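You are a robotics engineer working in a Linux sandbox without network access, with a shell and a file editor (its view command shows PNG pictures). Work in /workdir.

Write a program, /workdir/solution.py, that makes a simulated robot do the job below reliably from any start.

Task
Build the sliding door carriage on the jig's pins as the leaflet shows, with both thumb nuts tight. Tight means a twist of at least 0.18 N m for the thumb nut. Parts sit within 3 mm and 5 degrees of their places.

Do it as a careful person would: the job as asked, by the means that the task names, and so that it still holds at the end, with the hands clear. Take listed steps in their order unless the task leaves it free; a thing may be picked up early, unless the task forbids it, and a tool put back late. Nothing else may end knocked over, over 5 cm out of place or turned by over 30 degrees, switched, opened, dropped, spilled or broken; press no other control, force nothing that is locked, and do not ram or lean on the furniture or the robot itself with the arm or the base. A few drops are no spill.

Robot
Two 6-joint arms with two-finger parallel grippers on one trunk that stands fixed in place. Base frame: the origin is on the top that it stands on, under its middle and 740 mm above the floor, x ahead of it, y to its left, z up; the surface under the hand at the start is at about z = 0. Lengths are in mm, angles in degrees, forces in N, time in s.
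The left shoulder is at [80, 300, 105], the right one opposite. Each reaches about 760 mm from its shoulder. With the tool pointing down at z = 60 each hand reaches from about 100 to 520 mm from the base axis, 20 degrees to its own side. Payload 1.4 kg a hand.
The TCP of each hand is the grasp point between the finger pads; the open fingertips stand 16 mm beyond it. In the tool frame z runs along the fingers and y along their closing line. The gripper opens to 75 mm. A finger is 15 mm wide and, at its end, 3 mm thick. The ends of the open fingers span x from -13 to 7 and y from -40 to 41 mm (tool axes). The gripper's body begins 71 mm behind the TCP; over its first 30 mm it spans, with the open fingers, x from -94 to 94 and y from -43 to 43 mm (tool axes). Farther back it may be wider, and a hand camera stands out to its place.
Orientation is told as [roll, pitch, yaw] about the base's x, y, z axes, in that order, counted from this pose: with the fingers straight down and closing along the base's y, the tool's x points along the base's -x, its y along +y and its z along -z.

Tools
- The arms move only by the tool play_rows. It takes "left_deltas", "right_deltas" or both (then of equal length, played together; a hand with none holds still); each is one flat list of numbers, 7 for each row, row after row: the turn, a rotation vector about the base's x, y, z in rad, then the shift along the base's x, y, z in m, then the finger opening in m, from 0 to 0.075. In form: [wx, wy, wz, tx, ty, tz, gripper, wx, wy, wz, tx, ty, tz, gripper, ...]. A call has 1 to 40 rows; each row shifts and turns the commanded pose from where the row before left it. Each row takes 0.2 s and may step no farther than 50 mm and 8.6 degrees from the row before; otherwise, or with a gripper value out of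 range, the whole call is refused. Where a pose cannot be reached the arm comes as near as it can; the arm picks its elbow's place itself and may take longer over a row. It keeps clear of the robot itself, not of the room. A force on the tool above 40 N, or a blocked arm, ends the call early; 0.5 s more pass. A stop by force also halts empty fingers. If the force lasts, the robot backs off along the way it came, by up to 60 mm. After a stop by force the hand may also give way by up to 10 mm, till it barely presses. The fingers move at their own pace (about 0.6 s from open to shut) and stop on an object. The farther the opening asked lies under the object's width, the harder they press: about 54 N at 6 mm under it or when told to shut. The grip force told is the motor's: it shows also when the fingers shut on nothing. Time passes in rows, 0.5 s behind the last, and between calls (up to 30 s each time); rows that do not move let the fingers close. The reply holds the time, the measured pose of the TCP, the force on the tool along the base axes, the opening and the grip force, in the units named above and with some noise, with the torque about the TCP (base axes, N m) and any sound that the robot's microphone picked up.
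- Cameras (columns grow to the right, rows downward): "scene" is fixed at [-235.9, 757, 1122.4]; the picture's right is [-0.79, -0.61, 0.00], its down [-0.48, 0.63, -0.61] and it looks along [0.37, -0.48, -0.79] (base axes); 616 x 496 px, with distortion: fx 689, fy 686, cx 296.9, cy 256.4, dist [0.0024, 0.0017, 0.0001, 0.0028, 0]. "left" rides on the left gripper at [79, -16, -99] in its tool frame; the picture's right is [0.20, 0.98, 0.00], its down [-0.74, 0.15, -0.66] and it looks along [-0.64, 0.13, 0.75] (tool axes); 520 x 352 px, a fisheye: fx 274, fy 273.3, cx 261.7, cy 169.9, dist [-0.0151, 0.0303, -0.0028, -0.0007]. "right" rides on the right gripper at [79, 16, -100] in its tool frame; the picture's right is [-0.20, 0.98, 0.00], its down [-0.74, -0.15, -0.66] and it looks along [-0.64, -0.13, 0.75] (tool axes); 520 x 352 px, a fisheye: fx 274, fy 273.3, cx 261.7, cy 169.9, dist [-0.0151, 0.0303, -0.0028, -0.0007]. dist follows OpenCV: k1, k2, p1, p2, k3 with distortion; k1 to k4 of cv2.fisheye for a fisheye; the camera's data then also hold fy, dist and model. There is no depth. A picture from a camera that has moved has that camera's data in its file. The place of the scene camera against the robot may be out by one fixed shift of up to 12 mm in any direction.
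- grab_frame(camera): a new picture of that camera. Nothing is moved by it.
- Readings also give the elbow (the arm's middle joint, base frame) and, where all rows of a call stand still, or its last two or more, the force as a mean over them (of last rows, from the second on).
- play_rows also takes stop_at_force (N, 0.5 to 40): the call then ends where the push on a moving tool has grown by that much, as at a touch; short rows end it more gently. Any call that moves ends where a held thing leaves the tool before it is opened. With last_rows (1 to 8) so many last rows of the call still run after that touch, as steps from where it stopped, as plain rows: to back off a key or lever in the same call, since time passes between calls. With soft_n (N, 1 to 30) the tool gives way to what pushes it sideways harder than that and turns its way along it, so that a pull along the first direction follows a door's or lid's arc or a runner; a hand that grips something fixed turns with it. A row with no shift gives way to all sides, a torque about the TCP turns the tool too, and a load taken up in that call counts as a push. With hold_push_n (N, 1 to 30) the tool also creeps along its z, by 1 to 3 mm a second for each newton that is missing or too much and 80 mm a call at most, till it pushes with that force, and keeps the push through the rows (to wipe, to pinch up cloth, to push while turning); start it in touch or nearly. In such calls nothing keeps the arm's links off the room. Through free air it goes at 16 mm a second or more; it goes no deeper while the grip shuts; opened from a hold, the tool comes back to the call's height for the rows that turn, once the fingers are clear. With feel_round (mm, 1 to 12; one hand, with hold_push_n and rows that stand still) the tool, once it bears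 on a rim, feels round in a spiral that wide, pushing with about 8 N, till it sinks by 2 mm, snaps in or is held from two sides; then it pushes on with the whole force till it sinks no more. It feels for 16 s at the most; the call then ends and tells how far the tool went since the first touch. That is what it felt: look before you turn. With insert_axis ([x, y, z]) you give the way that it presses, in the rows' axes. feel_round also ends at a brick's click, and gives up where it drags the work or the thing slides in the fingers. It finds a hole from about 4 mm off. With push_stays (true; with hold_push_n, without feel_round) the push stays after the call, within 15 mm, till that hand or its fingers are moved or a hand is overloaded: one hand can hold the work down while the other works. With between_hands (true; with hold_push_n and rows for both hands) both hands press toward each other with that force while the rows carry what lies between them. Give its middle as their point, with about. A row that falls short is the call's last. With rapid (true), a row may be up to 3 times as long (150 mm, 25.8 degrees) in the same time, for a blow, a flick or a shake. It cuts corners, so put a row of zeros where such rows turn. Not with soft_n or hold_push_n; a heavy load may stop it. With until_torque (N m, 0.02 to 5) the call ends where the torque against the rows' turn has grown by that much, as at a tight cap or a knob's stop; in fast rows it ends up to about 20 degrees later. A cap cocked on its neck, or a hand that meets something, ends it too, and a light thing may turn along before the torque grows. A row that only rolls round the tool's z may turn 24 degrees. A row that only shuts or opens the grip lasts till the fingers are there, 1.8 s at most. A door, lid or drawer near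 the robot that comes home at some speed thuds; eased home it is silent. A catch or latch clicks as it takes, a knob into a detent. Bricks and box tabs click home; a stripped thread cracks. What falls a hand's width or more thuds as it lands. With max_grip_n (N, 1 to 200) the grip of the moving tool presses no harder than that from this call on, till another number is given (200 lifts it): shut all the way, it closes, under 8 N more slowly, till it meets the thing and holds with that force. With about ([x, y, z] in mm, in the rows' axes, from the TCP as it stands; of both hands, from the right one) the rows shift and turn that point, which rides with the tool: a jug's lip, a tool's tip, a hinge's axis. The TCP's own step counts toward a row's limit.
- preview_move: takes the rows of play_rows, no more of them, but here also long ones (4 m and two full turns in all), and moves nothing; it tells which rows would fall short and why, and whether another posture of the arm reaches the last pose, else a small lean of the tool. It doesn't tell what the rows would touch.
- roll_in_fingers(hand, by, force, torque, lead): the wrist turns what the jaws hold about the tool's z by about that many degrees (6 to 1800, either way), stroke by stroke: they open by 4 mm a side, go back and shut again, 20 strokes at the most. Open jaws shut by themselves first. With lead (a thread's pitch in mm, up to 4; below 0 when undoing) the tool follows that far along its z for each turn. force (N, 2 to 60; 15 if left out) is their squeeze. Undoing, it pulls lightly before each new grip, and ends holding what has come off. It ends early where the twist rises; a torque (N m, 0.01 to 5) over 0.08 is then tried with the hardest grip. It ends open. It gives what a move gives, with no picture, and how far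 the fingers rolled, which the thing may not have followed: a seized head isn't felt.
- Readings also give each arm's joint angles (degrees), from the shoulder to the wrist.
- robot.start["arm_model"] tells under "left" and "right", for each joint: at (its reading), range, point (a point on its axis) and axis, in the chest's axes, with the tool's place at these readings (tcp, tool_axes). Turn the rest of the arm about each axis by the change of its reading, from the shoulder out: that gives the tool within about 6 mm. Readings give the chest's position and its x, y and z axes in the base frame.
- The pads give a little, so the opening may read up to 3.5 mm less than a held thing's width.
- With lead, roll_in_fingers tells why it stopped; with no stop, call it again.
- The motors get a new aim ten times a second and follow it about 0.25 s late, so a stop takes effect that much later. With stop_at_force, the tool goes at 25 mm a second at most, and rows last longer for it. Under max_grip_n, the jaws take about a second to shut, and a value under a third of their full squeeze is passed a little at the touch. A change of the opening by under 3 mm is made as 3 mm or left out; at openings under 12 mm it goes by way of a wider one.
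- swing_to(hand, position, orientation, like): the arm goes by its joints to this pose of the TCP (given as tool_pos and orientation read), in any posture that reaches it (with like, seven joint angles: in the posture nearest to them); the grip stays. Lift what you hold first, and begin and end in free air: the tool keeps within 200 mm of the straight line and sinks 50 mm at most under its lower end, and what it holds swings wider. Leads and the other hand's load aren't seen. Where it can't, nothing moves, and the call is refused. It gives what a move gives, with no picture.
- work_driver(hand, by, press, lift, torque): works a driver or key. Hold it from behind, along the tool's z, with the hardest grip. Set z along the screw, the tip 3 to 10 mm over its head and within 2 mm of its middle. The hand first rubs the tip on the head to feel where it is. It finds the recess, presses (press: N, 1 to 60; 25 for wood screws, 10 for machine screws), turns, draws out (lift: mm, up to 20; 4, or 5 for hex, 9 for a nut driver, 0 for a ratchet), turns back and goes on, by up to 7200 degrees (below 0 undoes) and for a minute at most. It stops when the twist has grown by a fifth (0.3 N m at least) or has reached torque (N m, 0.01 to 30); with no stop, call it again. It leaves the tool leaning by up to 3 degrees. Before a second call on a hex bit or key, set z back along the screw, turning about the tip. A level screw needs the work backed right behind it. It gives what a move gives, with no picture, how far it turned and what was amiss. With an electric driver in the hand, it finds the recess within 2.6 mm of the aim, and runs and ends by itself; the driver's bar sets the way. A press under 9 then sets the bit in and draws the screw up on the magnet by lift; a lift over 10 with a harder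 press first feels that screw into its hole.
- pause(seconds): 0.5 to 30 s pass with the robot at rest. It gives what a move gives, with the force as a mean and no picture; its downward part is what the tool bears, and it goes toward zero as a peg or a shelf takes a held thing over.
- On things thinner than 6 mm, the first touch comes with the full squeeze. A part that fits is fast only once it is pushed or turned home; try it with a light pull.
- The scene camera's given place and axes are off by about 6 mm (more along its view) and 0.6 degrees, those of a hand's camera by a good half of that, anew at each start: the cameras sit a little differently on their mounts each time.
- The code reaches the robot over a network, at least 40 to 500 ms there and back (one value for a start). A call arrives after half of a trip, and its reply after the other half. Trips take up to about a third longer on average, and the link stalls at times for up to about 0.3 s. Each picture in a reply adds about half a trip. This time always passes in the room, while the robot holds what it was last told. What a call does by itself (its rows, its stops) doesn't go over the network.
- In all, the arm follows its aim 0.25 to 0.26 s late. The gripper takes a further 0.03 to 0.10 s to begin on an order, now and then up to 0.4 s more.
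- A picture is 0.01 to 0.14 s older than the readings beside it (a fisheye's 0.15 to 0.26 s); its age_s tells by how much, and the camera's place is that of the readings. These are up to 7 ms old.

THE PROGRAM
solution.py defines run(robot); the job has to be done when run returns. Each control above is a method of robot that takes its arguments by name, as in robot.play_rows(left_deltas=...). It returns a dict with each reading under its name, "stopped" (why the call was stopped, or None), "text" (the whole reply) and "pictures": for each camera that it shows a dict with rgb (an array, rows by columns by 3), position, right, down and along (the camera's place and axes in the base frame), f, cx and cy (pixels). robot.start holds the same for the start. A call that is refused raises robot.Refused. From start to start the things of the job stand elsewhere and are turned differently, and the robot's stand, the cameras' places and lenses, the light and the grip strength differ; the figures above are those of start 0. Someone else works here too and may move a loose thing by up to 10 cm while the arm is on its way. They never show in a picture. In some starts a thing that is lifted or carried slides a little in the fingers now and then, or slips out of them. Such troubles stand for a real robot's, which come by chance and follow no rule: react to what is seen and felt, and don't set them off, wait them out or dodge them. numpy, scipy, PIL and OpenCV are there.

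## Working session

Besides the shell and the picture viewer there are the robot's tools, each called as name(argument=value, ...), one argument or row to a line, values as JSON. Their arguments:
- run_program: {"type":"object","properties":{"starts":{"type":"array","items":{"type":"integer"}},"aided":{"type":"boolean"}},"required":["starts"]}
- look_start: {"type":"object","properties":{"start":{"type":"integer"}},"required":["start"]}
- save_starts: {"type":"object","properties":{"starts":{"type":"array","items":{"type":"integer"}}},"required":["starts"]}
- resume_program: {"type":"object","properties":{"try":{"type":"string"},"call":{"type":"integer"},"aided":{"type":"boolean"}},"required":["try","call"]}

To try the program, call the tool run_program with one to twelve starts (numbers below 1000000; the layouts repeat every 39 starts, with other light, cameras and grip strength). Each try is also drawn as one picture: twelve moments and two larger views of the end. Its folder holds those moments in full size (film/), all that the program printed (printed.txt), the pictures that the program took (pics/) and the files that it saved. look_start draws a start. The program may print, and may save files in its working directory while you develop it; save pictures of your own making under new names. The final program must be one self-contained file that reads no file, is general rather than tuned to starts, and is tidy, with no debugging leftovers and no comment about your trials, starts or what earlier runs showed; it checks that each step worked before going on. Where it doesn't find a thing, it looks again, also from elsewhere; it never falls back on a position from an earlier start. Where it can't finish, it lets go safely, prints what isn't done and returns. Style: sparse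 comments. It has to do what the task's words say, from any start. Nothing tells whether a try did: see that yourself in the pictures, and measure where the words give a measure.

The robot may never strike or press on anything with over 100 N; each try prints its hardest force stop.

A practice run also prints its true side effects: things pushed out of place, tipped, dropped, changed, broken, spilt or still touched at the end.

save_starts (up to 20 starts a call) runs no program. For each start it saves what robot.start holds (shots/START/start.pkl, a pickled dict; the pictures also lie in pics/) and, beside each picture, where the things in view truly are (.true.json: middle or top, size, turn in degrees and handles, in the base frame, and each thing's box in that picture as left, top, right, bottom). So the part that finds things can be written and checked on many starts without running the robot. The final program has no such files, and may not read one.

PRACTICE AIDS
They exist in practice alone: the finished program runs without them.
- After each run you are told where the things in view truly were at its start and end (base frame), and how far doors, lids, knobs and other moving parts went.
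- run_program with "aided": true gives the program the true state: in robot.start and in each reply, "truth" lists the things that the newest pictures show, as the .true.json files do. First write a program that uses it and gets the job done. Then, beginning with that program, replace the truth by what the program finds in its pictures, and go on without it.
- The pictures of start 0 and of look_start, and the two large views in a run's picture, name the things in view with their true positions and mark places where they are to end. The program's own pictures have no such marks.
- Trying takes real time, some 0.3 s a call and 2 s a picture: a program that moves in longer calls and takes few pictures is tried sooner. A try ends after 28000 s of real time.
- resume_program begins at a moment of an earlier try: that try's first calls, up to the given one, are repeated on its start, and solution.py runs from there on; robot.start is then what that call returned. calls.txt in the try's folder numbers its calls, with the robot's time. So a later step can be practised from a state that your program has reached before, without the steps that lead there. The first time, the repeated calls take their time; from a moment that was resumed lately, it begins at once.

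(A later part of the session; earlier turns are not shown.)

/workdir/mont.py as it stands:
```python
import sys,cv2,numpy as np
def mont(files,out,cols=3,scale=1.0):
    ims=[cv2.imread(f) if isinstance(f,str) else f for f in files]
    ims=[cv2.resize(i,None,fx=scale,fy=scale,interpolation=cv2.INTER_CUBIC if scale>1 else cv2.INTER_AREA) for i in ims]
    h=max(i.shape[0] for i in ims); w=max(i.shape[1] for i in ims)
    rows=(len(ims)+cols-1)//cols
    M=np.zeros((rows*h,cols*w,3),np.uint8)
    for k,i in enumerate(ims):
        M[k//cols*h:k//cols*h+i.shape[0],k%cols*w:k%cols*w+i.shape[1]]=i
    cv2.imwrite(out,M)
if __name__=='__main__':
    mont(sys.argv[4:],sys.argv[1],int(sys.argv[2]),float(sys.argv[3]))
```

```bash
cd /workdir && cat src/h_world.py; cat exp/dev.py; cat lib.py; cat lg.sh
```

```text
# ---------------------------------------------------------------- what stands where

TABLE = (-300, 850), (-800, 800)
LEANING = turn(EX, rad(60))
# How many there are of each kind, and the rating from which a fit is believed.
PARTS = {"jig": (1, 1.35), "frame": (1, 1.55), "bar": (1, 1.62), "block": (1, 1.55), "wiper": (1, 1.25),
         "buffer": (1, 1.4), "wheel": (2, 1.55), "nut": (2, 1.25), "bush": (2, 1.0)}
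ORDER = [*PARTS, "rests", "leaflet"]
# The turns about x and y, in degrees, by which a part may tip over when it falls.
TIPPED = {"bush": [(0, 103)], "wheel": [(0, 90)], "nut": [(0, 90), (0, 180)],
          "block": [(0, 90), (0, -90), (-90, 0), (180, 0)], "wiper": [(90, 0), (0, 90), (0, -90)],
          "buffer": [(90, 0), (0, -90)]}


def lying(kind, across):
    """How little is known of a thing on the table; the long ones may lie on their rests."""
    if kind in ("frame", "bar"):
        return spread(4, across, across, 4)
    return spread(0.1, 0 if kind in ROUND else across * (0.5 if kind == "jig" else 2), across, 0.1)


def in_grip(T, pivot, skew, aside, down):
    """Covariance of a part at T in the tool: it is held square to the pads but may swing or sink."""
    closing, middle = T[1, :3], apply(inv(T), 10 * EZ)
    swing = rad(pivot) * np.r_[closing, np.cross(middle, closing)]
    across = aside * np.r_[0, 0, 0, np.cross(closing, EZ)]
    return np.outer(swing, swing) + np.outer(across, across) + np.diag(spread(skew, skew, 0.4 * aside, down))


class Plan:
    """A picture redrawn as seen from straight above."""

    CELL, HEIGHT, PAD = 2.5, 14.0, 70

    def __init__(self, picture, world, level=0.0):
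        self.picture, self.eye, self.level = picture, picture.camera.pose()[:3, 3] - level * EZ, level
        xs, ys = (np.arange(lo, hi, self.CELL) for lo, hi in TABLE)
        plane = grid(ys, xs, [level + self.HEIGHT]).reshape(len(ys), len(xs), 3)[..., [1, 0, 2]]
        seen = world.visible(picture, picture.camera.pose(), plane[::2, ::2], ["leaflet"])
        seen = np.kron(seen, np.ones((2, 2), bool))
        x, y, w, h = cv2.boundingRect(seen.astype(np.uint8))
        crop = np.s_[y:y + max(h, 1), x:x + max(w, 1)]
        self.plane, self.seen = plane[crop], seen[crop]
        self.uv = picture.project(apply(inv(picture.camera.pose()), self.plane))
        self.lines = ridges(picture.resample(picture.rgb, self.uv), 1.2) * self.seen

    def colour(self, name):
        return np.where(self.seen, self.picture.resample(self.picture.colour(name), self.uv), np.float32(0.15))

    def scan(self, kind, count, bare=0.25):
        """The likeliest places of a kind of thing, by colour and outline, with some bare table around."""
        shape = SHAPES[kind]
        key = next(iter(shape.patches))
        height = np.median(shape.patches[key][:, 2])
        colours = {name: self.colour(name) for name in shape.patches}
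        stride = 1 + int(shape.radius / 28)
        strength = cv2.blur(colours[key], (2 * stride + 1,) * 2)[::stride, ::stride]
        cells = np.argsort(-strength, None)[:min(4000, (strength > 0.25).sum())]
        i, j = np.multiply(np.unravel_index(cells, strength.shape), stride)
        width = self.seen.shape[1] + 2 * self.PAD
        cells = ((i + self.PAD) * width + j + self.PAD)[:, None]
        colours = {name: np.pad(c, self.PAD, constant_values=0.15).ravel() for name, c in colours.items()}
        table = np.pad(self.colour("table"), self.PAD, constant_values=0.15).ravel()
        lines = np.pad(self.lines, [(0, 0)] + [(self.PAD,) * 2] * 2).reshape(8, -1)
        rim = shape.edges[(np.abs(shape.edges[:, 0, 2] - height) < 3) & (shape.edges[:, 1, 2] == 0)]
        rim = rim[::1 + len(rim) // 120]
        around = grid(*[span(-shape.radius - 25, shape.radius + 25, 4)] * 2, [2.0])
        around = around[np.abs(shape.distance(around) - 11) < 6]

        def under(T, P, most=60):
            return cells + np.round(apply(T, P[::1 + len(P) // most]) / self.CELL).astype(int) @ (1, width, 0)

        def rate(T):
            layers = direction(apply(T, np.cross(EZ, rim[:, 1])))
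            return (sum(colours[name][under(T, P)].mean(1) * (1 if name == key else 0.25)
                        for name, P in shape.patches.items()) - colours[key][under(T, around)].mean(1)
                    + lines[layers, under(T, rim[:, 0], 999)].mean(1) * (2 if kind == "jig" else 0.7))

        yaws = [0.0] if kind in ROUND else span(0, 2 * np.pi, min(0.3, 10 / shape.radius))[1:]
        scores = np.array([rate(T) for T in turn(EZ, yaws)])
        best = scores.max(0)
        places = self.eye + (self.plane[i, j] - self.eye) * (self.eye[2] - height) / (self.eye[2] - self.HEIGHT)
        for _ in range(count):
            if best.max(initial=0) < 0.2:
                return
            k = best.argmax()
            T = turn(EZ, yaws[scores[:, k].argmax()])
            if table[under(T, around)[k]].mean() >= bare:
                yield shift(*places[k, :2], self.level) @ T
            best[norm(places - places[k], axis=1) < max(25, shape.radius / 2)] = 0


class World:
    def __init__(self, robot):
        self.robot, self.belief = robot, Belief()
        self.arms = [Arm(robot, self.belief, name) for name in ("left", "right")]
        scene = Picture(robot.start["pictures"]["scene"])
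        self.scene = Link(self.belief, None, scene.T, spread(0.5, 0.5, 7, 9))
        self.things, self.seen, self.decoys, self.fallen = [], {}, [], {}
        cells = grid(*(span(lo, hi, 22) for lo, hi in TABLE), [7.0])
        out = np.min([arm.bearing(cells)[1] for arm in self.arms], 0)
        likely = ramp(out, 50, 120) * ramp(out, 800, 450) * (0.05 + 0.95 * ramp(cells[:, 0], 0, 150))
        self.cells, self.unseen = cells[likely > 0], likely[likely > 0]

    def loose(self, kind=None):
        return [t for t in self.things if kind in (None, t.kind) and t.parent is None and t.kind != "jig"]

    def every(self, kind):
        return [t for t in self.things if t.kind == kind]

    def add(self, kind, T, variances, parent=None):
        self.things.append(Thing(self.belief, kind, T, variances, parent))
        return self.things[-1]

    def gap(self, B, skip=()):
        """For each set of balls, the least gap to the things, up to 30 mm."""
        gaps = np.full(B.shape[:-1], 30.0)
        for thing in self.things:
            if thing not in skip:
                P, skin = apply(inv(thing.pose()), B[..., :3]), thing.shape.skin
                out = np.maximum(skin.min(0) - P, P - skin.max(0))
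                near = np.maximum(np.maximum(out[..., 0], out[..., 1]), out[..., 2]) < B[..., 3] + 30
                gaps[near] = np.minimum(gaps[near], thing.shape.distance(P[near]) - B[..., 3][near])
        return gaps.min(-1)

    def prepare(self, data, arm=None):
        """Makes a picture ready for use: the robot is masked out of it."""
        picture = Picture(data)
        if arm:
            hide_fingers(picture, arm.camera.T, arm.width)
        picture.camera = arm.camera if arm else self.scene
        bulk = [POLE] + [a.spheres(a.joints.read)[:-len(HAND) - 5 if a is arm else None] for a in self.arms]
        ring = turn(EZ, span(0, 2 * np.pi, 0.6))[:, :3, 0]
        view = inv(picture.camera.pose())
        for *centre, radius in np.vstack(bulk):
            c = apply(view, centre)
            if c[2] > -0.3 * norm(c) and norm(c) > 1.3 * radius:
                across = unit(np.cross(c, EX + 0.1 * EY))
                picture.cover(c + radius * ring[:, :2] @ [across, np.cross(unit(c), across)], 3)
        for a in self.arms:
            if a is not arm:
                for P in fingers(np.vstack(FINGER_HULLS), a.width):
                    X = apply(view @ a.pose(), P)
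                    if X[:, 2].min() > 0:
                        picture.cover(X, 4)
        return picture

    def visible(self, picture, eye, P, screens):
        """Which points a camera at eye sees past the things of some kinds."""
        X = apply(inv(eye), P)
        seen = picture.clear(picture.project(X)) & (norm(X, axis=-1) < (2.6 if picture.fisheye else 3) * picture.f[0])
        for thing in self.things:
            if thing.kind in screens:
                view = inv(thing.pose())
                seen[seen] = ~thing.shape.hides(apply(view, P[seen]), apply(view, eye[:3, 3]))
        return seen

    def coverage(self, picture, eye):
        """How well a camera at eye makes out a small part at each place on the table."""
        sharpness = ramp(picture.f[0] / norm(self.cells - eye[:3, 3], axis=1), 0.4, 0.9)
        return sharpness * self.visible(picture, eye, self.cells, ["leaflet", "jig"])

    def sight(self, picture, shape, T, skip=None):
        """A fitter for a shape at about T, which knows what stands in front of it."""
        view, c, others = inv(picture.camera.pose()), apply(T, shape.centre), []
        for other in self.things:
            To = view @ other.pose()
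            co = apply(To, other.shape.centre)
            if other is not skip and norm(co - c * np.clip(co @ c / (c @ c), 0, 1)) < (
                    shape.radius + other.shape.radius):
                others.append((other.shape, To))
        return Sight(picture, shape, others)

    def observe(self, picture, thing):
        """Fits one thing to the picture and learns from it. Gives None if it is not in view."""
        for last in (False, True):
            T, J, S = self.belief.relate(picture.camera, thing)
            S = S + Sight.FLOOR * (400 if thing.kind == "leaflet" else 1)
            sight = self.sight(picture, thing.shape, T, thing)
            if sight.size(T) < 7 or sight.share(T) < 0.2:
                return None
            fit, information, support = sight.fit(T, S)
            change = twist(inv(T) @ fit)
            rating = support + min(sight.colouring(fit, fit), 0.5) / 2
            if rating < 0.53 or change @ np.linalg.solve(S, change) > 30:
                thing.doubts += sight.size(T) > 10 and sight.share(T) > 0.6
                return 0.0
            if last or norm(change[:3]) < 0.015 and norm(change[3:]) < 3:
                self.belief.update(J, S, change, information)
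                thing.doubts = 0
                thing.sure |= sight.size(T) > (9 if picture.fisheye else 12)
                return support
            self.belief.update(J, S, change)

    def better_fit(self, picture, thing, slack, sticky=True):
        """The change of pose, within some slack, by which a thing fits the picture clearly better; or None."""
        T, _, S = self.belief.relate(picture.camera, thing)
        S, sight = S + Sight.FLOOR, self.sight(picture, thing.shape, T, thing)
        if sight.share(T) < 0.2:
            return None
        near, _, support = sight.fit(T, S)
        if support < 0.87:
            far, _, better = sight.refine(T, S + slack, sight.search(T, S + slack), 5)
            if better > support + 0.1 and (not sticky or better > 0.7 and sight.disparity(near, far) > 2):
                return twist(inv(T) @ far)

    def reconsider(self, picture, arm, thing):
        """Allows for a held part having slid, or for the jig or the bare frame having been misjudged."""
        held, bare = thing is arm.held, not any(t.parent is thing for t in self.things)
        if thing.kind == "jig":
            if (change := self.better_fit(picture, thing, np.diag(spread(1.5, 1.5, 4, 4)))) is not None:
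                arm.unlearn()
                _, J, S = self.belief.relate(picture.camera, thing)
                self.belief.update(J, S + Sight.FLOOR, change)
        elif held or thing.kind == "frame" and bare:
            slack = in_grip(thing.T, 7, 0.7, 0.8, 4.5) if held else np.diag(spread(1, 1.5, 2.5, 2.5))
            if (change := self.better_fit(picture, thing, slack, not held)) is not None:
                thing.loosen(slack)
                thing.correct(change)

    def look(self, arm=None, data=None):
        """Takes a picture, checks what is known against it and searches it for what is missing."""
        data = arm.snapshot() if arm else data or self.robot.grab_frame(camera="scene")["pictures"]["scene"]
        picture = self.prepare(data, arm)
        self.seen = {}
        for thing in sorted(self.things, key=lambda t: ORDER.index(t.kind)):
            if arm:
                self.reconsider(picture, arm, thing)
            self.seen[thing] = self.observe(picture, thing)
        for thing in self.loose():
            twin = any(t is not thing and norm(difference(t.pose(), thing.pose())[3:]) < 15
                       for t in self.every(thing.kind))
            if thing.doubts > thing.sure or twin:
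                self.forget(thing)
        self.unseen *= 1 - 0.85 * self.coverage(picture, picture.camera.pose())
        self.discover(picture)
        self.things = [t for t in self.things if t.sure or t.kind not in PARTS or self.missing(t.kind)]
        return picture

    def attend(self, T, reach, weight):
        """Marks the table around a place as worth a look."""
        near = norm(self.cells[:, :2] - T[:2, 3], axis=1)
        self.unseen = np.maximum(self.unseen, weight * np.exp(-(near / reach) ** 2))

    def forget(self, thing):
        if thing in self.things:
            self.things.remove(thing)
            self.attend(thing.pose(), 110, 6 * thing.sure)

    def lose(self, thing):
        """Notes that a part has fallen from where it was last known."""
        self.fallen[thing.kind] = thing.pose()[:2, 3]
        self.forget(thing)

    def dismiss(self, thing):
        """Forgets what cannot be taken, and keeps it from being found again for now."""
        self.decoys.append((thing.kind, thing.pose()[:2, 3]))
        self.forget(thing)

    def missing(self, kind):
        return max(PARTS[kind][0] - sum(t.sure for t in self.every(kind)), 0)

    def discover(self, picture):
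        if not any(picture.fisheye or (self.seen[t] or 0) > 0.85 for t in self.every("leaflet")):
            self.find_leaflet(picture)
        view, plan = inv(picture.camera.pose()), None
        for kind in [k for k in PARTS if self.missing(k)]:
            plan = plan or Plan(picture, self)
            fits = [self.either_way(picture, kind, view @ place)
                    for place in plan.scan(kind, self.missing(kind) + 2) if self.vacant(kind, place)]
            for rating, T in sorted(fits, key=lambda f: -f[0])[:self.missing(kind)]:
                if rating > PARTS[kind][1]:
                    self.plant(kind, picture, T)
            if kind in self.fallen and picture.fisheye and self.missing(kind):
                self.hunt(picture, kind)

    def vacant(self, kind, place, kinds=PARTS.keys() | {"leaflet"}):
        """Whether no known thing of these kinds accounts for what shows at this place."""
        if any(k == kind and norm(p - place[:2, 3]) < 25 for k, p in self.decoys):
            return False
        return all(t.shape.distance(apply(inv(t.pose()) @ place, SHAPES[kind].centre))
                   > (15 if t.kind == kind else -2) for t in self.things if t.kind in kinds)
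< truncated lines 283-298 >
...ooks for a fallen part in any attitude, on the table or on top of other things."""
        shape, eye, places = SHAPES[kind], picture.camera.pose()[:3, 3], []
        for level in (10,) if kind in TIPPED else (0, 20, 45):
            for place in Plan(picture, self, level).scan(kind, 4 if kind in TIPPED else 2, 0):
                place = self.landed(picture, shape, place)
                near = norm(place[:2, 3] - self.fallen[kind]) < 220 and norm(place[:3, 3] - eye) < 20 * shape.radius
                if near and self.vacant(kind, place, [kind]):
                    places.append(place)
        rating, T = max((self.any_way(picture, kind, place) for place in places), key=lambda f: f[0], default=(0, 0))
        if rating > max(PARTS[kind][1] - 0.1, 1.1):
            self.plant_fallen(kind, picture, T)
        elif rating > max(PARTS[kind][1] - 0.35, 0.95):
            self.attend(picture.camera.pose() @ T, 40, 8)

    def any_way(self, picture, kind, place, skip=None):
        """Rating and pose of the best fit of a fallen part near a place, however it lies."""
        shape, fits = SHAPES[kind], []
        for roll, pitch in rad([(0, 0), *TIPPED.get(kind, [])]):
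            count = 1 if kind in ROUND and pitch % np.pi == 0 else 12 if kind in TIPPED else 2
            for yaw in heading(place) + np.arange(count) * 2 * np.pi / count:
                T = shift(*apply(place, shape.centre)) @ turn(EZ, yaw) @ turn(EY, pitch) @ turn(EX, roll)
                T = self.landed(picture, shape, T @ shift(*-shape.centre), skip)
                S = self.askew(kind, T, skip)
                rating, T = self.rated_fit(picture, kind, inv(picture.camera.pose()) @ T, S, skip)
                fits.append((rating + (0.1 if pitch > 3 else -0.08 * bool(roll or pitch)), T))
        return max(fits, key=lambda f: f[0])

    def landed(self, picture, shape, T, skip=None):
        """The lowest pose along the line of sight at which the shape is not sunk into anything."""
        ray = picture.camera.pose()[:3, 3] - apply(T, shape.centre)
        T = pose(t=np.outer(span(0, 70, 2) - apply(T, shape.skin)[:, 2].min(), ray / ray[2])) @ T
        gaps = self.gap(balls(apply(T, thin(shape.skin, 150)))[..., None, :], [skip])
        return T[((gaps < -1.5).mean(1) < 0.04).argmax()]

    def askew(self, kind, T, skip=None):
        """Covariance of a fallen part at about T: it may lean on what is near it."""
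        shape = SHAPES[kind]
        near = self.gap(balls(apply(T, shape.skin)), [skip]) < 12
        yaw = 0 if kind in ROUND and lean(T) < 1 else 12 if kind in TIPPED else 5
        A = adjoint(inv(T) @ shift(*apply(T, shape.centre)))
        return A @ np.diag(spread(12 if near else 1.5, yaw, 2 + shape.radius / 10, 5 if near else 0.7)) @ A.T

    def find_leaflet(self, picture):
        """Tries every place on the table for a printed sheet that leans back."""
        shape, view = SHAPES["leaflet"], inv(picture.camera.pose())
        sheets = view @ flat(*grid(span(50, 800, 25), span(-600, 600, 25), span(0, 2 * np.pi, 0.17)[1:]).T) @ LEANING
        sheets = sheets[inv(sheets)[:, 2, 3] > 100]
        busy = cv2.dilate(cv2.blur(picture.ridges(1.2).max(0), (15, 15)), np.ones((9, 9)))
        printed = cv2.blur(picture.colour("paper"), (7, 7)) * ramp(busy, 0.05, 0.2)
        inside = grid(span(-195, 195, 56), span(12, 290, 56), [0])
        beside = np.vstack([grid([-245, 245], span(20, 290, 55), [0]), grid(span(-190, 190, 64), [330], [0])])
        before = apply(inv(LEANING), grid(span(-190, 190, 48), [-25], [0]))

        def level(image, poses, P, unseen):
            return piecewise(lambda T: picture.lookup(image, picture.project(apply(T, P)), unseen).mean(1), poses)

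        score = (level(printed, sheets, inside, 0.3) - 0.6 * level(printed, sheets, beside, 0.2)
                 + 0.3 * level(picture.colour("table"), sheets, before, 0.5))
        sight, A, fits = Sight(picture, shape), adjoint(inv(LEANING)), []
        for _ in range(50):
            best = sheets[score.argmax()]
            T, _, support = sight.fit(best, A @ np.diag(spread(0.7, 6, 22, 8)) @ A.T)
            if support > 0.8 and np.abs(sight.edges(T)[:, 1, :2]).sum(0).min() > 14:
                fits.append((support + min(level(printed, T[None], inside, 0.45)[0], 0.48), T))
            score[norm(twist(inv(best) @ sheets) * [0, 150, 150, 1, 1, 1], axis=1) < 50] = -1
        rating, T = max(fits, key=lambda f: f[0], default=(0, None))
        if rating > (1.36 if picture.fisheye else 1.25):
            self.things = [t for t in self.things if t.kind != "leaflet"]
            self.plant("leaflet", picture, T)

    def plant(self, kind, picture, T):
        """Enters a thing that the picture shows at T."""
        T = picture.camera.pose() @ T
        if kind == "leaflet":
            T = T @ inv(LEANING)
            foot = Link(self.belief, None, flat(*T[:2, 3], heading(T)), spread(0.1, 3, 25, 1))
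            thing = self.add(kind, LEANING, spread(0.3, 0.1, 0.1, 1), foot)
        else:
            eye = picture.camera.pose()[:3, 3]
            c = apply(T, SHAPES[kind].centre)
            p = T[:3, 3] + (c - eye) * T[2, 3] / (eye[2] - c[2])
            thing = self.add(kind, flat(*p[:2], heading(T)), lying(kind, 12))
            thing.fallen = kind in self.fallen
        self.seen[thing] = self.observe(picture, thing)
        if kind == "jig":
            thing.sure = True
            self.add("rests", np.eye(4), spread(0, 2, 6, 0), thing)
        if not thing.sure:
            self.attend(thing.pose(), 30, 12)

    def plant_fallen(self, kind, picture, T):
        T = picture.camera.pose() @ T
        S = self.askew(kind, T)
        thing = self.add(kind, T, S)
        thing.fallen = True
        self.seen[thing] = self.observe(picture, thing)




# ======== development wrapper
import pickle,sys,types,time,os,traceback,io
np.set_printoptions(linewidth=200,suppress=True,precision=2)
_m=types.ModuleType('sol'); sys.modules['sol']=_m
for _k,_v in list(globals().items()):
    if isinstance(_v,type) and _v.__module__==Trouble.__dict__.get('_om',Belief.__dict__.get('_om',__name__)) or _k in('Seat','Choice'): setattr(_m,_k,_v)
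for _k,_v in vars(_m).items():
    if isinstance(_v,type): _v.__module__='sol'
KIND={'carriage frame':'frame','axle bush':'bush','grooved door wheel':'wheel','anti-jump block':'block','end buffer':'buffer','track wiper':'wiper','cover bar':'bar','thumb nut':'nut','leaflet':'leaflet'}
class Proxy:
    def __init__(s,r): s.r=r; s.start=r.start; s.Refused=r.Refused; s.n=0; s.t=r.start['time']; s.f=open('log.txt','w'); s.npic=0; s.truth=r.start.get('truth'); s.last=r.start
    def log(s,*a): print('%4d %5.0f %4.0f'%(s.n,s.t,time.process_time()),*a,file=s.f,flush=True)
    def __getattr__(s,k):
        f=getattr(s.r,k)
        def g(**kw):
            r=f(**kw); s.n+=1; s.t=r.get('time',s.t); s.truth=r.get('truth',s.truth); s.npic+=k=='grab_frame'
            if 'time' in r: s.last=r
            if s.t>LIMIT[0]: raise RuntimeError('time limit')
            if r['stopped'] or 'short' in r['text'] or 'out of reach' in r['text']: s.log('   STOP',k,r['stopped'],[l[:200] for l in r['text'].split('\n') if 'reach' in l or 'short' in l])
            snd=[l for l in r['text'].split('\n') if 'sound' in l or 'heard' in l]
            if snd: s.log('   SOUND',snd)
            return r
        return g
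R=None; LIMIT=[2700]
def _draw(w,p,s=1.5):
    a=p.rgb[...,::-1].copy(); a[p.hidden>0]=a[p.hidden>0]*.8+[40,0,30]
    a=cv2.resize(a.clip(0,255).astype(np.uint8),None,fx=s,fy=s,interpolation=cv2.INTER_CUBIC)
    for t in w.things:
        T=inv(p.camera.pose())@t.pose(); E=w.sight(p,t.shape,T,t).edges(T)
        for u,v in p.project(apply(T,E[:,0])): cv2.circle(a,(int(((u+.5)*s-.5)*8),int(((v+.5)*s-.5)*8)),5,(0,255,0) if w.seen.get(t) else (0,0,255),-1,cv2.LINE_AA,3)
    return cv2.rotate(a,cv2.ROTATE_180) if p.fisheye else a
def _wrap(C,name,after=None,before=None):
    f=getattr(C,name)
    def g(s,*a,**k):
        if before: before(s,*a,**k)
        r=f(s,*a,**k)
        if after: after(s,r,*a,**k)
        return r
    setattr(C,name,g)
def _look(w,p,arm=None,data=None):
    R.log('look',arm.name[0] if arm else 's',' '.join('%s:%.2f'%(t.kind[:3],v) for t,v in w.seen.items() if v is not None),'held %s'%(np.r_[deg(difference(arm.held.T0,arm.held.T)[:3]),difference(arm.held.T0,arm.held.T)[3:]]) if arm and arm.held and hasattr(arm.held,'T0') else '')
    cv2.imwrite('L%04d.jpg'%R.n,_draw(w,p))
_wrap(World,'look',_look)
import gzip
class _P(pickle.Pickler):
    def persistent_id(s,o):
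        if isinstance(o,Shape): return [k for k,v in SHAPES.items() if v is o][0]
        if isinstance(o,Proxy): return 'R'
class _U(pickle.Unpickler):
    def persistent_load(s,k): return R if k=='R' else SHAPES[k]
def dump(o,f):
    with gzip.open(f,'wb',1) as g: _P(g).dump(o)
def _prep(w,data,arm=None):
    for a in w.arms: a.lens._ridges={}; a.lens.rgb=a.lens.light=None
    dump((w,arm,{k:v for k,v in data.items() if k!='rgb'}),'W%04d.gz'%R.n)
_wrap(World,'prepare',before=_prep)
_wrap(World,'plant',lambda w,r,k,p,T:R.log('  plant',k,[t.pose()[:3,3].round() for t in w.every(k)][-1],'%.0f'%deg(heading(w.every(k)[-1].pose())),'' if w.every(k)[-1].sure else '?'))
_wrap(World,'forget',before=lambda w,t:R.log('  forget',t.kind,t.pose()[:3,3].round(),t.doubts))
_wrap(Planner,'choices',lambda w,r,k,seats:R.log('plan',k,*(['%.2f'%r[0].cost,r[0].arm.name,r[0].thing.pose()[:3,3].round(1),'tilt %.0f w%.0f/%.0f'%(deg(lean(r[0].grasp)),r[0].width,r[0].opening),'seat' if r[0].seat.parent else 'RELAY',r[0].seat.T[:3,3].round()] if r else ['none'])))
_wrap(World,'plant_fallen',lambda w,r,k,p,T:R.log('  FALLEN',k,w.things[-1].pose()[:3,3].round(),'up',w.things[-1].pose()[:3,2],w.seen[w.things[-1]]))
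_wrap(World,'any_way',lambda w,r,p,k,pl,*a:R.log('  any',k,pl[:3,3].round(),'%.2f'%r[0],'up',(p.camera.pose()@r[1])[:3,2]))
def _t0(w,arm):
    if not hasattr(arm.held,'T0') or arm.held.T0_for is not arm.held.parent: arm.held.T0=arm.held.T.copy(); arm.held.T0_for=arm.held.parent
_wrap(Job,'check_load',before=_t0)
def _grip(a,r,o):
    R.log('  grip %.1f -> %.1f'%(o,a.width),a.force,R.last[a.name+'_grasp_force'])
    if a.held: a.held.T0_for=None
_wrap(Arm,'grip',_grip)
TARGET=[None]; LAST=[None]
def _play(a,r,poses,**k):
    if TARGET[0] and a.held: R.log('    at',difference(TARGET[0](0),a.pose())[3:],'lag',difference(a.aim,a.reading)[3:],'F',a.force,'w',a.width,len(poses))
_wrap(Arm,'play',_play)
_wrap(Job,'insert',before=lambda w,arm,t,m:(R.log('insert',arm.held.kind,m),TARGET.__setitem__(0,t)))
_wrap(Job,'free',before=lambda w,a:TARGET.__setitem__(0,None))
_wrap(Job,'press_home',lambda w,r,*a:(TARGET.__setitem__(0,None),R.log('homed %.1f'%r)),lambda w,arm,t:(R.log('home'),TARGET.__setitem__(0,t)))
_wrap(Arm,'descend',lambda a,r,T,tol:R.log('  descended',deg(difference(T,a.pose())[:3]),difference(T,a.pose())[3:]))
_wrap(Job,'put',lambda w,r,a,s:R.log('PUT',LAST[0].kind,LAST[0].T[:3,3],'tilt %.1f yaw %.1f'%(deg(lean(LAST[0].T)),deg(heading(LAST[0].T)))),lambda w,a,s:LAST.__setitem__(0,a.held))
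def checkpoint(w,tag):
    dump(w,'cp_%d.gz'%R.n); R.log('CHECKPOINT',tag)
_wrap(Job,'tighten',lambda w,r,n:R.log('TIGHT',[t.T[:3,3] for t in w.every('nut')]),lambda w,k:checkpoint(w,'tighten'))
_wrap(Planner,'strokes',lambda w,r,n:R.log('strokes',r[0].name,len(r[1])*7,'tilt %.0f'%deg(lean(r[1][0]))))
_wrap(Arm,'move',lambda a,r,p:a.torque[2]>.15 and a.opening==20 and not a.held and R.log('   torque',a.torque,a.force))
_wrap(World,'better_fit',lambda w,r,p,t,*a:r is not None and R.log('  REFIT',t.kind,deg(r[:3]),r[3:]))
_print=print
def print(*a,**k):
    if not k and R: R.log('PRINT',*a)
    _print(*a,**k)
_wrap(Job,'step',before=lambda w,k:checkpoint(w,k))
RESUME=None
_run=run
def run(robot):
    global R
    R=Proxy(robot)
    try:
        if RESUME:
            w=_U(gzip.open(RESUME[0])).load(); R.n=int(RESUME[0].split('_')[-1][:-3]); RESUME[1](w)
        else: _run(R)
    except Exception:
        R.log(traceback.format_exc()); print(traceback.format_exc()[-600:])
    R.log('END pics',R.npic)
_drift=drift
def drift(a,b):
    d=_drift(a,b); DR.append(d); return d
DR=[]
def _snap(a,r):
    if len(DR)>1: R.log('  SWAY',np.array(DR))
    ALLDR.append(DR[0]); np.save('drift.npy',ALLDR); DR.clear()
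ALLDR=[]
_wrap(Arm,'snapshot',_snap)
_wrap(Job,'drag',lambda w,r,c:R.log('DRAGGED',c.thing.pose()[:3,3],w.seen.get(c.thing)),lambda w,c:R.log('DRAG',deg(lean(c.grasp)),(c.thing.pose()@c.grasp)[:3,3],c.seat.T[:3,3]))
import glob,pickle,sys,time
exec(''.join(open(f).read() for f in sorted(glob.glob('/workdir/src/[a-y]_*.py'))))
from mont import mont
from tr import truth
np.set_printoptions(linewidth=200,suppress=True,precision=2)
def start(s): return pickle.load(open(f'/workdir/shots/{s}/start.pkl','rb'))
class Fake:
    def __init__(s,k): s.start=start(k)
KIND={'carriage frame':'frame','axle bush':'bush','grooved door wheel':'wheel','anti-jump block':'block','end buffer':'buffer','track wiper':'wiper','cover bar':'bar','thumb nut':'nut','leaflet':'leaflet'}
OFF=dict(frame=(0,12),block=(0,-9),buffer=(8.5,0),wiper=(-6.5,0),leaflet=(0,96))
def tpose(t):
    o=OFF.get(KIND[t['name']],(0,0)); return flat(t['centre'][0],t['centre'][1],rad(t['yaw']))@shift(-o[0],-o[1])
def draw(w,p,s=1.5,things=None):
    a=p.rgb[...,::-1].copy(); a[p.hidden>0]=a[p.hidden>0]*.7+[60,0,40]
    a=cv2.resize(a.clip(0,255).astype(np.uint8),None,fx=s,fy=s,interpolation=cv2.INTER_CUBIC)
    for t in things or w.things:
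        T=inv(p.camera.pose())@t.pose(); E=w.sight(p,t.shape,T,t).edges(T)
        for u,v in p.project(apply(T,E[:,0])): cv2.circle(a,(int(((u+.5)*s-.5)*8),int(((v+.5)*s-.5)*8)),5,(0,255,0),-1,cv2.LINE_AA,3)
    return cv2.rotate(a,cv2.ROTATE_180) if p.fisheye else a
def label(a,t): cv2.putText(a,str(t),(5,25),0,.8,(0,0,255),2); return a
import gzip,json,os
from PIL import Image
class _U(pickle.Unpickler):
    def persistent_load(s,k): return None if k=='R' else SHAPES[k]
    def find_class(s,m,n): return globals()[n] if m=='sol' else super().find_class(m,n)
def rundir(r): return glob.glob(f'/workdir/runs/{r}')[0]
def cp(r,n): return _U(gzip.open(f'{rundir(r)}/cp_{n}.gz')).load()
def load(r,n):
    d=rundir(r); w,arm,data=_U(gzip.open(f'{d}/W{n:04d}.gz')).load()
    c=[f for f in sorted(glob.glob(f'{d}/pics/*_{arm.name if arm else "scene"}.json')) if 'true' not in f and np.allclose(json.load(open(f))['position'],data['position'],atol=.06)]
    if not arm: c=[c[sum(_U(gzip.open(f)).load()[1] is None for f in sorted(glob.glob(f'{d}/W*.gz')) if f<f'{d}/W{n:04d}.gz')]]
    data['rgb']=np.array(Image.open(c[-1][:-4]+'png').convert('RGB'))
    return w,arm,data
#!/bin/bash
# lg.sh run from to [pattern to drop]
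awk -v a=$2 -v b=$3 '$1+0>=a && $1+0<=b' runs/$1/log.txt | grep -v -E "${4:-^$}" | sed -E 's/ +/ /g; s/^ ?([0-9]+) [0-9]+ [0-9]+/\1/; s/ (res|lea):[0-9.]+//g' | cut -c1-${5:-170}
```

```bash
cd /workdir && ./lg.sh 031_start506 540 900 | cut -c1-220 | head -120
```

```text
541 look r jig:0.89 blo:0.91 wip:0.90 whe:0.78 nut:0.87 held [-0.13 0.19 -0.08 -0.08 -0.08 0.44]
541 insert wiper 12
542 at [-0.91 -0.14 11.53] lag [-0.31 -0.78 -2.07] F [0.6 0.9 1.2] w 33.3 1
543 at [-0.81 -0.24 11.43] lag [-1.16 -1.06 -2.18] F [0.2 0. 0.1] w 33.3 1
544 at [ 0.39 0.17 12.73] lag [-0.72 -0.94 -0.89] F [-3.8 -2. -1. ] w 33.3 1
545 at [ 0.62 0.8 13.54] lag [-0.06 -0.18 -0.13] F [-1.6 -0.5 -0.2] w 33.3 1
546 at [ 0.59 0.01 13.12] lag [ 0.52 -0.19 -0.61] F [2.9 2. 0.7] w 33.3 1
547 at [ 0.39 0.23 12.7 ] lag [ 0.87 0.02 -1.09] F [ 1.1 0.4 -0.3] w 33.3 1
548 at [-0.11 0.45 12.6 ] lag [ 0.72 0.43 -1.24] F [3.1 2.9 0.3] w 33.3 1
549 at [-1.15 -0.62 12.11] lag [-0.43 -0.26 -1.7 ] F [-1.1 -0.4 0.4] w 33.3 1
550 at [ 0.3 0.16 14.25] lag [-0.11 -0.13 0.41] F [-1. -0.6 -1.3] w 33.3 1
550 descended [ 0.08 -0.17 -0.23] [0.3 0.16 0.25]
551 at [0.52 0.27 9.16] lag [0.42 0.1 2.53] F [-0.2 0.7 0.3] w 33.3 3
551 home
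552 at [0.77 0.26 2.16] lag [0.9 0.22 1.92] F [ 0.4 -0.2 0.6] w 33.3 2
553 at [ 0.28 0.58 -0.64] lag [0.77 0.63 2.1 ] F [0.8 0.2 2.3] w 33.3 1
554 at [ 0.19 0.59 -0.9 ] lag [0.8 0.9 4.77] F [1. 0.4 3.1] w 33.3 1
555 at [ 0.59 0.18 -0.8 ] lag [1.2 0.5 1.87] F [-0.6 -0.2 0.9] w 33.3 1
555 homed -0.9
556 grip 50.3 -> 50.2 [-0.4 -0.3 0.2] 0.1
560 look r jig:0.87 wip:0.97 whe:0.80 nut:0.91 
560 PUT wiper [-76.99 -0.23 7.98] tilt 0.3 yaw -0.1
560 CHECKPOINT buffer
560 plan buffer 5.26 left [ 17.5 -87.4 0.1] tilt 6 w0/75 RELAY [ 88. -73. 0.]
565 grip 75.0 -> 74.9 [-0.2 -0.9 0.3] 0.0
568 look l bar:0.93 buf:0.00 nut:0.44 
568 forget buffer [ 18. -87. 0.] 1
568 plant buffer [ -23. -175. 0.] -171 
568 plan buffer 1.45 left [ -23.2 -175.2 0. ] tilt 0 w34/50 seat [77. 0. 8.]
573 look l buf:0.96 
573 plan buffer 1.39 left [ -23.1 -174.9 0. ] tilt 0 w34/50 seat [77. 0. 8.]
578 look l buf:0.92 
579 STOP play_rows None ["left hand out of reach, approached as far as the arm can: row 2 (row 2: the arm would meet the robot's body; short by 3.0 mm and 0.0 degrees)"]
579 PRINT Mishap while fitting the buffer: the left arm was stopped: out of reach
580 plan buffer 1.68 right [ -23.2 -174.7 0. ] tilt 8 w34/50 seat [77. 0. 8.]
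588 look r buf:0.97 nut:0.72 
588 plan buffer 1.39 right [ -22.5 -174.1 0.1] tilt 8 w34/50 seat [77. 0. 8.]
589 STOP preview_move None ["right hand would fall short: row 3, 4, 5 (row 3: the arm would meet the robot's body; short by 6.0 mm and 0.0 degrees; no clear posture reach
591 STOP play_rows None ["right hand out of reach, approached as far as the arm can: row 5 (row 5: the arm would meet the robot's body; short by 16.0 mm and 0.0 degrees)"
591 PRINT Mishap while fitting the buffer: the right arm was stopped: out of reach
592 plan buffer 1.49 right [ -22.5 -174.1 0.1] tilt 0 w34/50 RELAY [176. -69. 0.]
592 PRINT Mishap while fitting the buffer: no clear way for the right arm
593 plan buffer 2.70 right [ -22.5 -174.1 0.1] tilt 12 w34/50 seat [77. 0. 8.]
598 look r bar:0.89 buf:0.97 
598 plan buffer 2.63 right [ -21.9 -173.9 0.1] tilt 12 w34/50 seat [77. 0. 8.]
599 STOP preview_move None ["right hand would fall short: row 2, 3, 4, 5 (row 2: the arm would meet the robot's body; short by 4.0 mm and 0.0 degrees; no clear posture re
601 STOP play_rows None ["right hand out of reach, approached as far as the arm can: row 4 (row 4: the arm would meet the robot's body; short by 4.0 mm and 0.0 degrees)"]
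601 PRINT Mishap while fitting the buffer: the right arm was stopped: out of reach
602 plan buffer 2.92 right [ -21.9 -173.9 0.1] tilt 12 w34/50 RELAY [176. -96. 0.]
602 PRINT Mishap while fitting the buffer: no clear way for the right arm
603 forget buffer [ -22. -174. 0.] 0
604 look s jig:0.93 fra:0.77 bar:0.82 blo:0.85 wip:0.70 whe:0.88 whe:0.89 nut:0.87 nut:0.73 
609 look r jig:0.76 fra:0.79 blo:0.72 wip:0.00 whe:0.87 whe:0.79 nut:0.89 
614 look r bar:0.92 
619 look r bar:0.81 
624 look r 
629 look r jig:0.87 bar:0.94 nut:0.88 
630 look s jig:0.93 fra:0.74 bar:0.82 blo:0.83 wip:0.73 whe:0.88 whe:0.89 nut:0.87 nut:0.72 
635 look r jig:0.80 fra:0.88 blo:0.87 wip:0.70 whe:0.87 whe:0.88 nut:0.70 nut:0.78 
640 look r jig:0.94 blo:0.92 whe:0.86 nut:0.65 nut:0.82 
647 look l bar:0.92 nut:0.83 
654 SWAY [3.84 0.33]
654 look l 
659 look l jig:0.65 bar:0.98 nut:0.82 
660 look s jig:0.93 fra:0.70 bar:0.83 blo:0.83 wip:0.75 whe:0.88 whe:0.89 nut:0.86 nut:0.73 
667 look r jig:0.84 fra:0.90 blo:0.85 wip:0.88 whe:0.91 whe:0.89 nut:0.73 nut:0.81 
672 look r bar:0.88 
679 look l 
683 look l 
688 look l 
689 look s jig:0.93 fra:0.77 bar:0.82 blo:0.84 wip:0.72 whe:0.87 whe:0.89 nut:0.80 nut:0.72 
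696 look r jig:0.90 fra:0.88 blo:0.89 wip:0.89 whe:0.91 whe:0.88 nut:0.78 nut:0.80 
701 look r bar:0.96 
710 SWAY [110.63 19.02 0.09]
710 look r 
715 look r bar:0.97 
722 look l 
723 look s jig:0.93 fra:0.78 bar:0.82 blo:0.83 wip:0.73 whe:0.87 whe:0.89 nut:0.86 nut:0.72 
723 plan buffer none
723 PRINT Mishap while fitting the buffer: it is not found within reach
724 look s jig:0.93 fra:0.79 bar:0.82 blo:0.84 wip:0.73 whe:0.88 whe:0.89 nut:0.86 nut:0.73 
731 look r jig:0.95 blo:0.92 whe:0.87 nut:0.84 
736 look r jig:0.81 fra:0.89 blo:0.89 wip:0.85 whe:0.88 whe:0.90 nut:0.76 nut:0.80 
737 look s jig:0.92 fra:0.78 bar:0.83 blo:0.85 wip:0.73 whe:0.87 whe:0.89 nut:0.81 nut:0.74 
744 look l fra:0.86 whe:0.88 nut:0.86 
749 plant buffer [ -22. -175. 0.] -171 
749 look l bar:0.90 nut:0.86 buf:0.95 
749 plan buffer 1.18 left [ -22.3 -174.8 0. ] tilt 0 w34/50 seat [77. 0. 8.]
752 grip 50.0 -> 49.8 [ 0.3 -0.7 0.2] 0.1
755 look l buf:0.94 
755 plan buffer 1.11 left [ -22.4 -174.4 0. ] tilt 0 w34/50 seat [77. 0. 8.]
760 look l buf:0.89 
761 STOP play_rows None ["left hand out of reach, approached as far as the arm can: row 3 (row 3: the arm would meet the robot's body; short by 5.0 mm and 0.0 degrees)"]
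761 PRINT Mishap while fitting the buffer: the left arm was stopped: out of reach
762 plan buffer 1.60 right [ -22.5 -174.3 0. ] tilt 8 w34/50 seat [77. 0. 8.]
767 grip 50.0 -> 50.5 [0.1 0.6 0.4] 0.0
770 look r buf:0.96 nut:0.66 
770 plan buffer 1.37 right [ -22.3 -173.9 0.1] tilt 8 w34/50 seat [77. 0. 8.]
771 STOP preview_move None ["right hand would fall short: row 3, 4, 5 (row 3: the arm would meet the robot's body; short by 8.0 mm and 0.0 degrees; no clear posture reach
773 STOP play_rows None ["right hand out of reach, approached as far as the arm can: row 5 (row 5: the arm would meet the robot's body; short by 15.0 mm and 0.0 degrees)"
773 PRINT Mishap while fitting the buffer: the right arm was stopped: out of reach
774 PRINT Stopped (too many mishaps). Not done: fitting the buffer, fitting the bar, fitting the nut, tightening the nuts.
776 END pics 232
```

```bash
cd /workdir && ls runs/031_start506 | grep -v '^[LW]0' ; python3 mont.py v/m.png 2 0.75 runs/031_start506/L0578.jpg runs/031_start506/L0588.jpg runs/031_start506/L0604.jpg runs/031_start506/L0598.jpg; sed -n 1,70p src/c_chain.py
```

```text
calls.txt
cp_126.gz
cp_180.gz
cp_302.gz
cp_455.gz
cp_509.gz
cp_560.gz
drift.npy
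film
film.png
log.txt
pics
printed.txt
solution.py
# ---------------------------------------------------------------- kinematics

class Chain:
    """An arm's six joints: a swing, three parallel pitches, a side tilt and a roll."""

    def __init__(self, model, chest):
        real = [i for i, (lo, hi) in enumerate(model["range"]) if hi > lo]
        self.zero, self.limits = rad(model["at"])[real], rad(model["range"])[real]
        self.points = np.array(model["point"], float)[real] + chest
        self.axes = unit(np.array(model["axis"], float)[real])
        self.home = pose(orthonormal(np.transpose(model["tool_axes"])), model["tcp"] + chest)
        self.base = self.points[0] * (1, 1, 0)
        normal, tilt, roll = self.axes[3:]
        self.wrist = self.points[4] + tilt * ((self.points[5] - self.points[4]) @ tilt)
        self.radial = np.cross(normal, EZ)
        self.basis = orthonormal(np.transpose([tilt, normal, np.cross(tilt, normal)]))
        local = self.basis.T @ roll
        self.roll_sign = np.sign(local[2])
        self.tilt_zero = np.arctan(-local[1] / local[2])
        plane = np.vstack([self.points[1:4], self.wrist]) - self.base
        self.plane = plane[:, 2] + 1j * (plane @ self.radial)
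        upper, fore = np.diff(self.plane[:3])
        self.straight = self.zero[2] - np.angle(fore / upper)

    def links(self, q):
        """How each link has moved from the model's posture."""
        R = rot((np.asarray(q) - self.zero)[..., None] * self.axes)
        T = pose(R, self.points - (R @ self.points[..., None])[..., 0])
        for i in range(1, 6):
            T[..., i, :, :] = T[..., i - 1, :, :] @ T[..., i, :, :]
        return T

    def tool(self, q):
        return self.links(q)[..., 5, :, :] @ self.home

    def jacobian(self, q):
        T = self.links(q)
        axes = (T[:, :3, :3] @ self.axes[..., None])[..., 0]
        return np.hstack([axes, np.cross(apply(T, self.points[:, None])[:, 0], axes)]).T

    def solve(self, T):
        """Joint angles for tool poses; the arm is stretched out toward those beyond its reach."""
        M = T.reshape(-1, 4, 4) @ inv(self.home)
        w = apply(M, self.wrist[None])[:, 0] - self.base
        out = np.hypot(w[:, 0], w[:, 1])
        aside = np.arcsin(np.clip((self.wrist - self.base) @ self.axes[3] / out, -1, 1))
        swing = wrap(np.arctan2(w[:, 1], w[:, 0]) - aside - np.arctan2(*self.radial[1::-1]))
        R = rot(np.outer(-swing, EZ)) @ M[:, :3, :3]
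        R = self.basis.T @ R @ self.basis @ rot(EX * self.tilt_zero)
        pitch = np.arctan2(R[:, 0, 2], R[:, 2, 2])
        tilt = np.arcsin(np.clip(-R[:, 1, 2], -1, 1)) - self.tilt_zero
        roll = np.arctan2(R[:, 1, 0], R[:, 1, 1]) * self.roll_sign
        shoulder, elbow, knuckle, wrist = self.plane
        upper, fore = elbow - shoulder, knuckle - elbow
        reach = w[:, 2] + 1j * out * np.cos(aside) - (wrist - knuckle) * np.exp(1j * pitch) - shoulder
        cos = (np.abs(reach) ** 2 - abs(upper) ** 2 - abs(fore) ** 2) / (2 * abs(upper * fore))
        bend = np.arccos(np.clip(cos, -1, 1))
        flex = bend - np.angle(fore / upper)
        lift = np.angle(reach / (upper + fore * np.exp(1j * flex)))
        q = self.zero + np.stack([swing * self.axes[0, 2], lift, flex,
                                  wrap(pitch - lift - flex), tilt, roll], 1)
        q[:, 0] = wrap(q[:, 0] - self.limits[0].mean()) + self.limits[0].mean()
        return q.reshape(T.shape[:-2] + (6,))

    def room(self, q):
        """By how many degrees the joints stay inside their limits and short of full stretch."""
        room = np.minimum(q - self.limits[:, 0], self.limits[:, 1] - q).min(-1)
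        return deg(np.minimum(room, (q[..., 2] - self.straight) / 3 - rad(2)))
```

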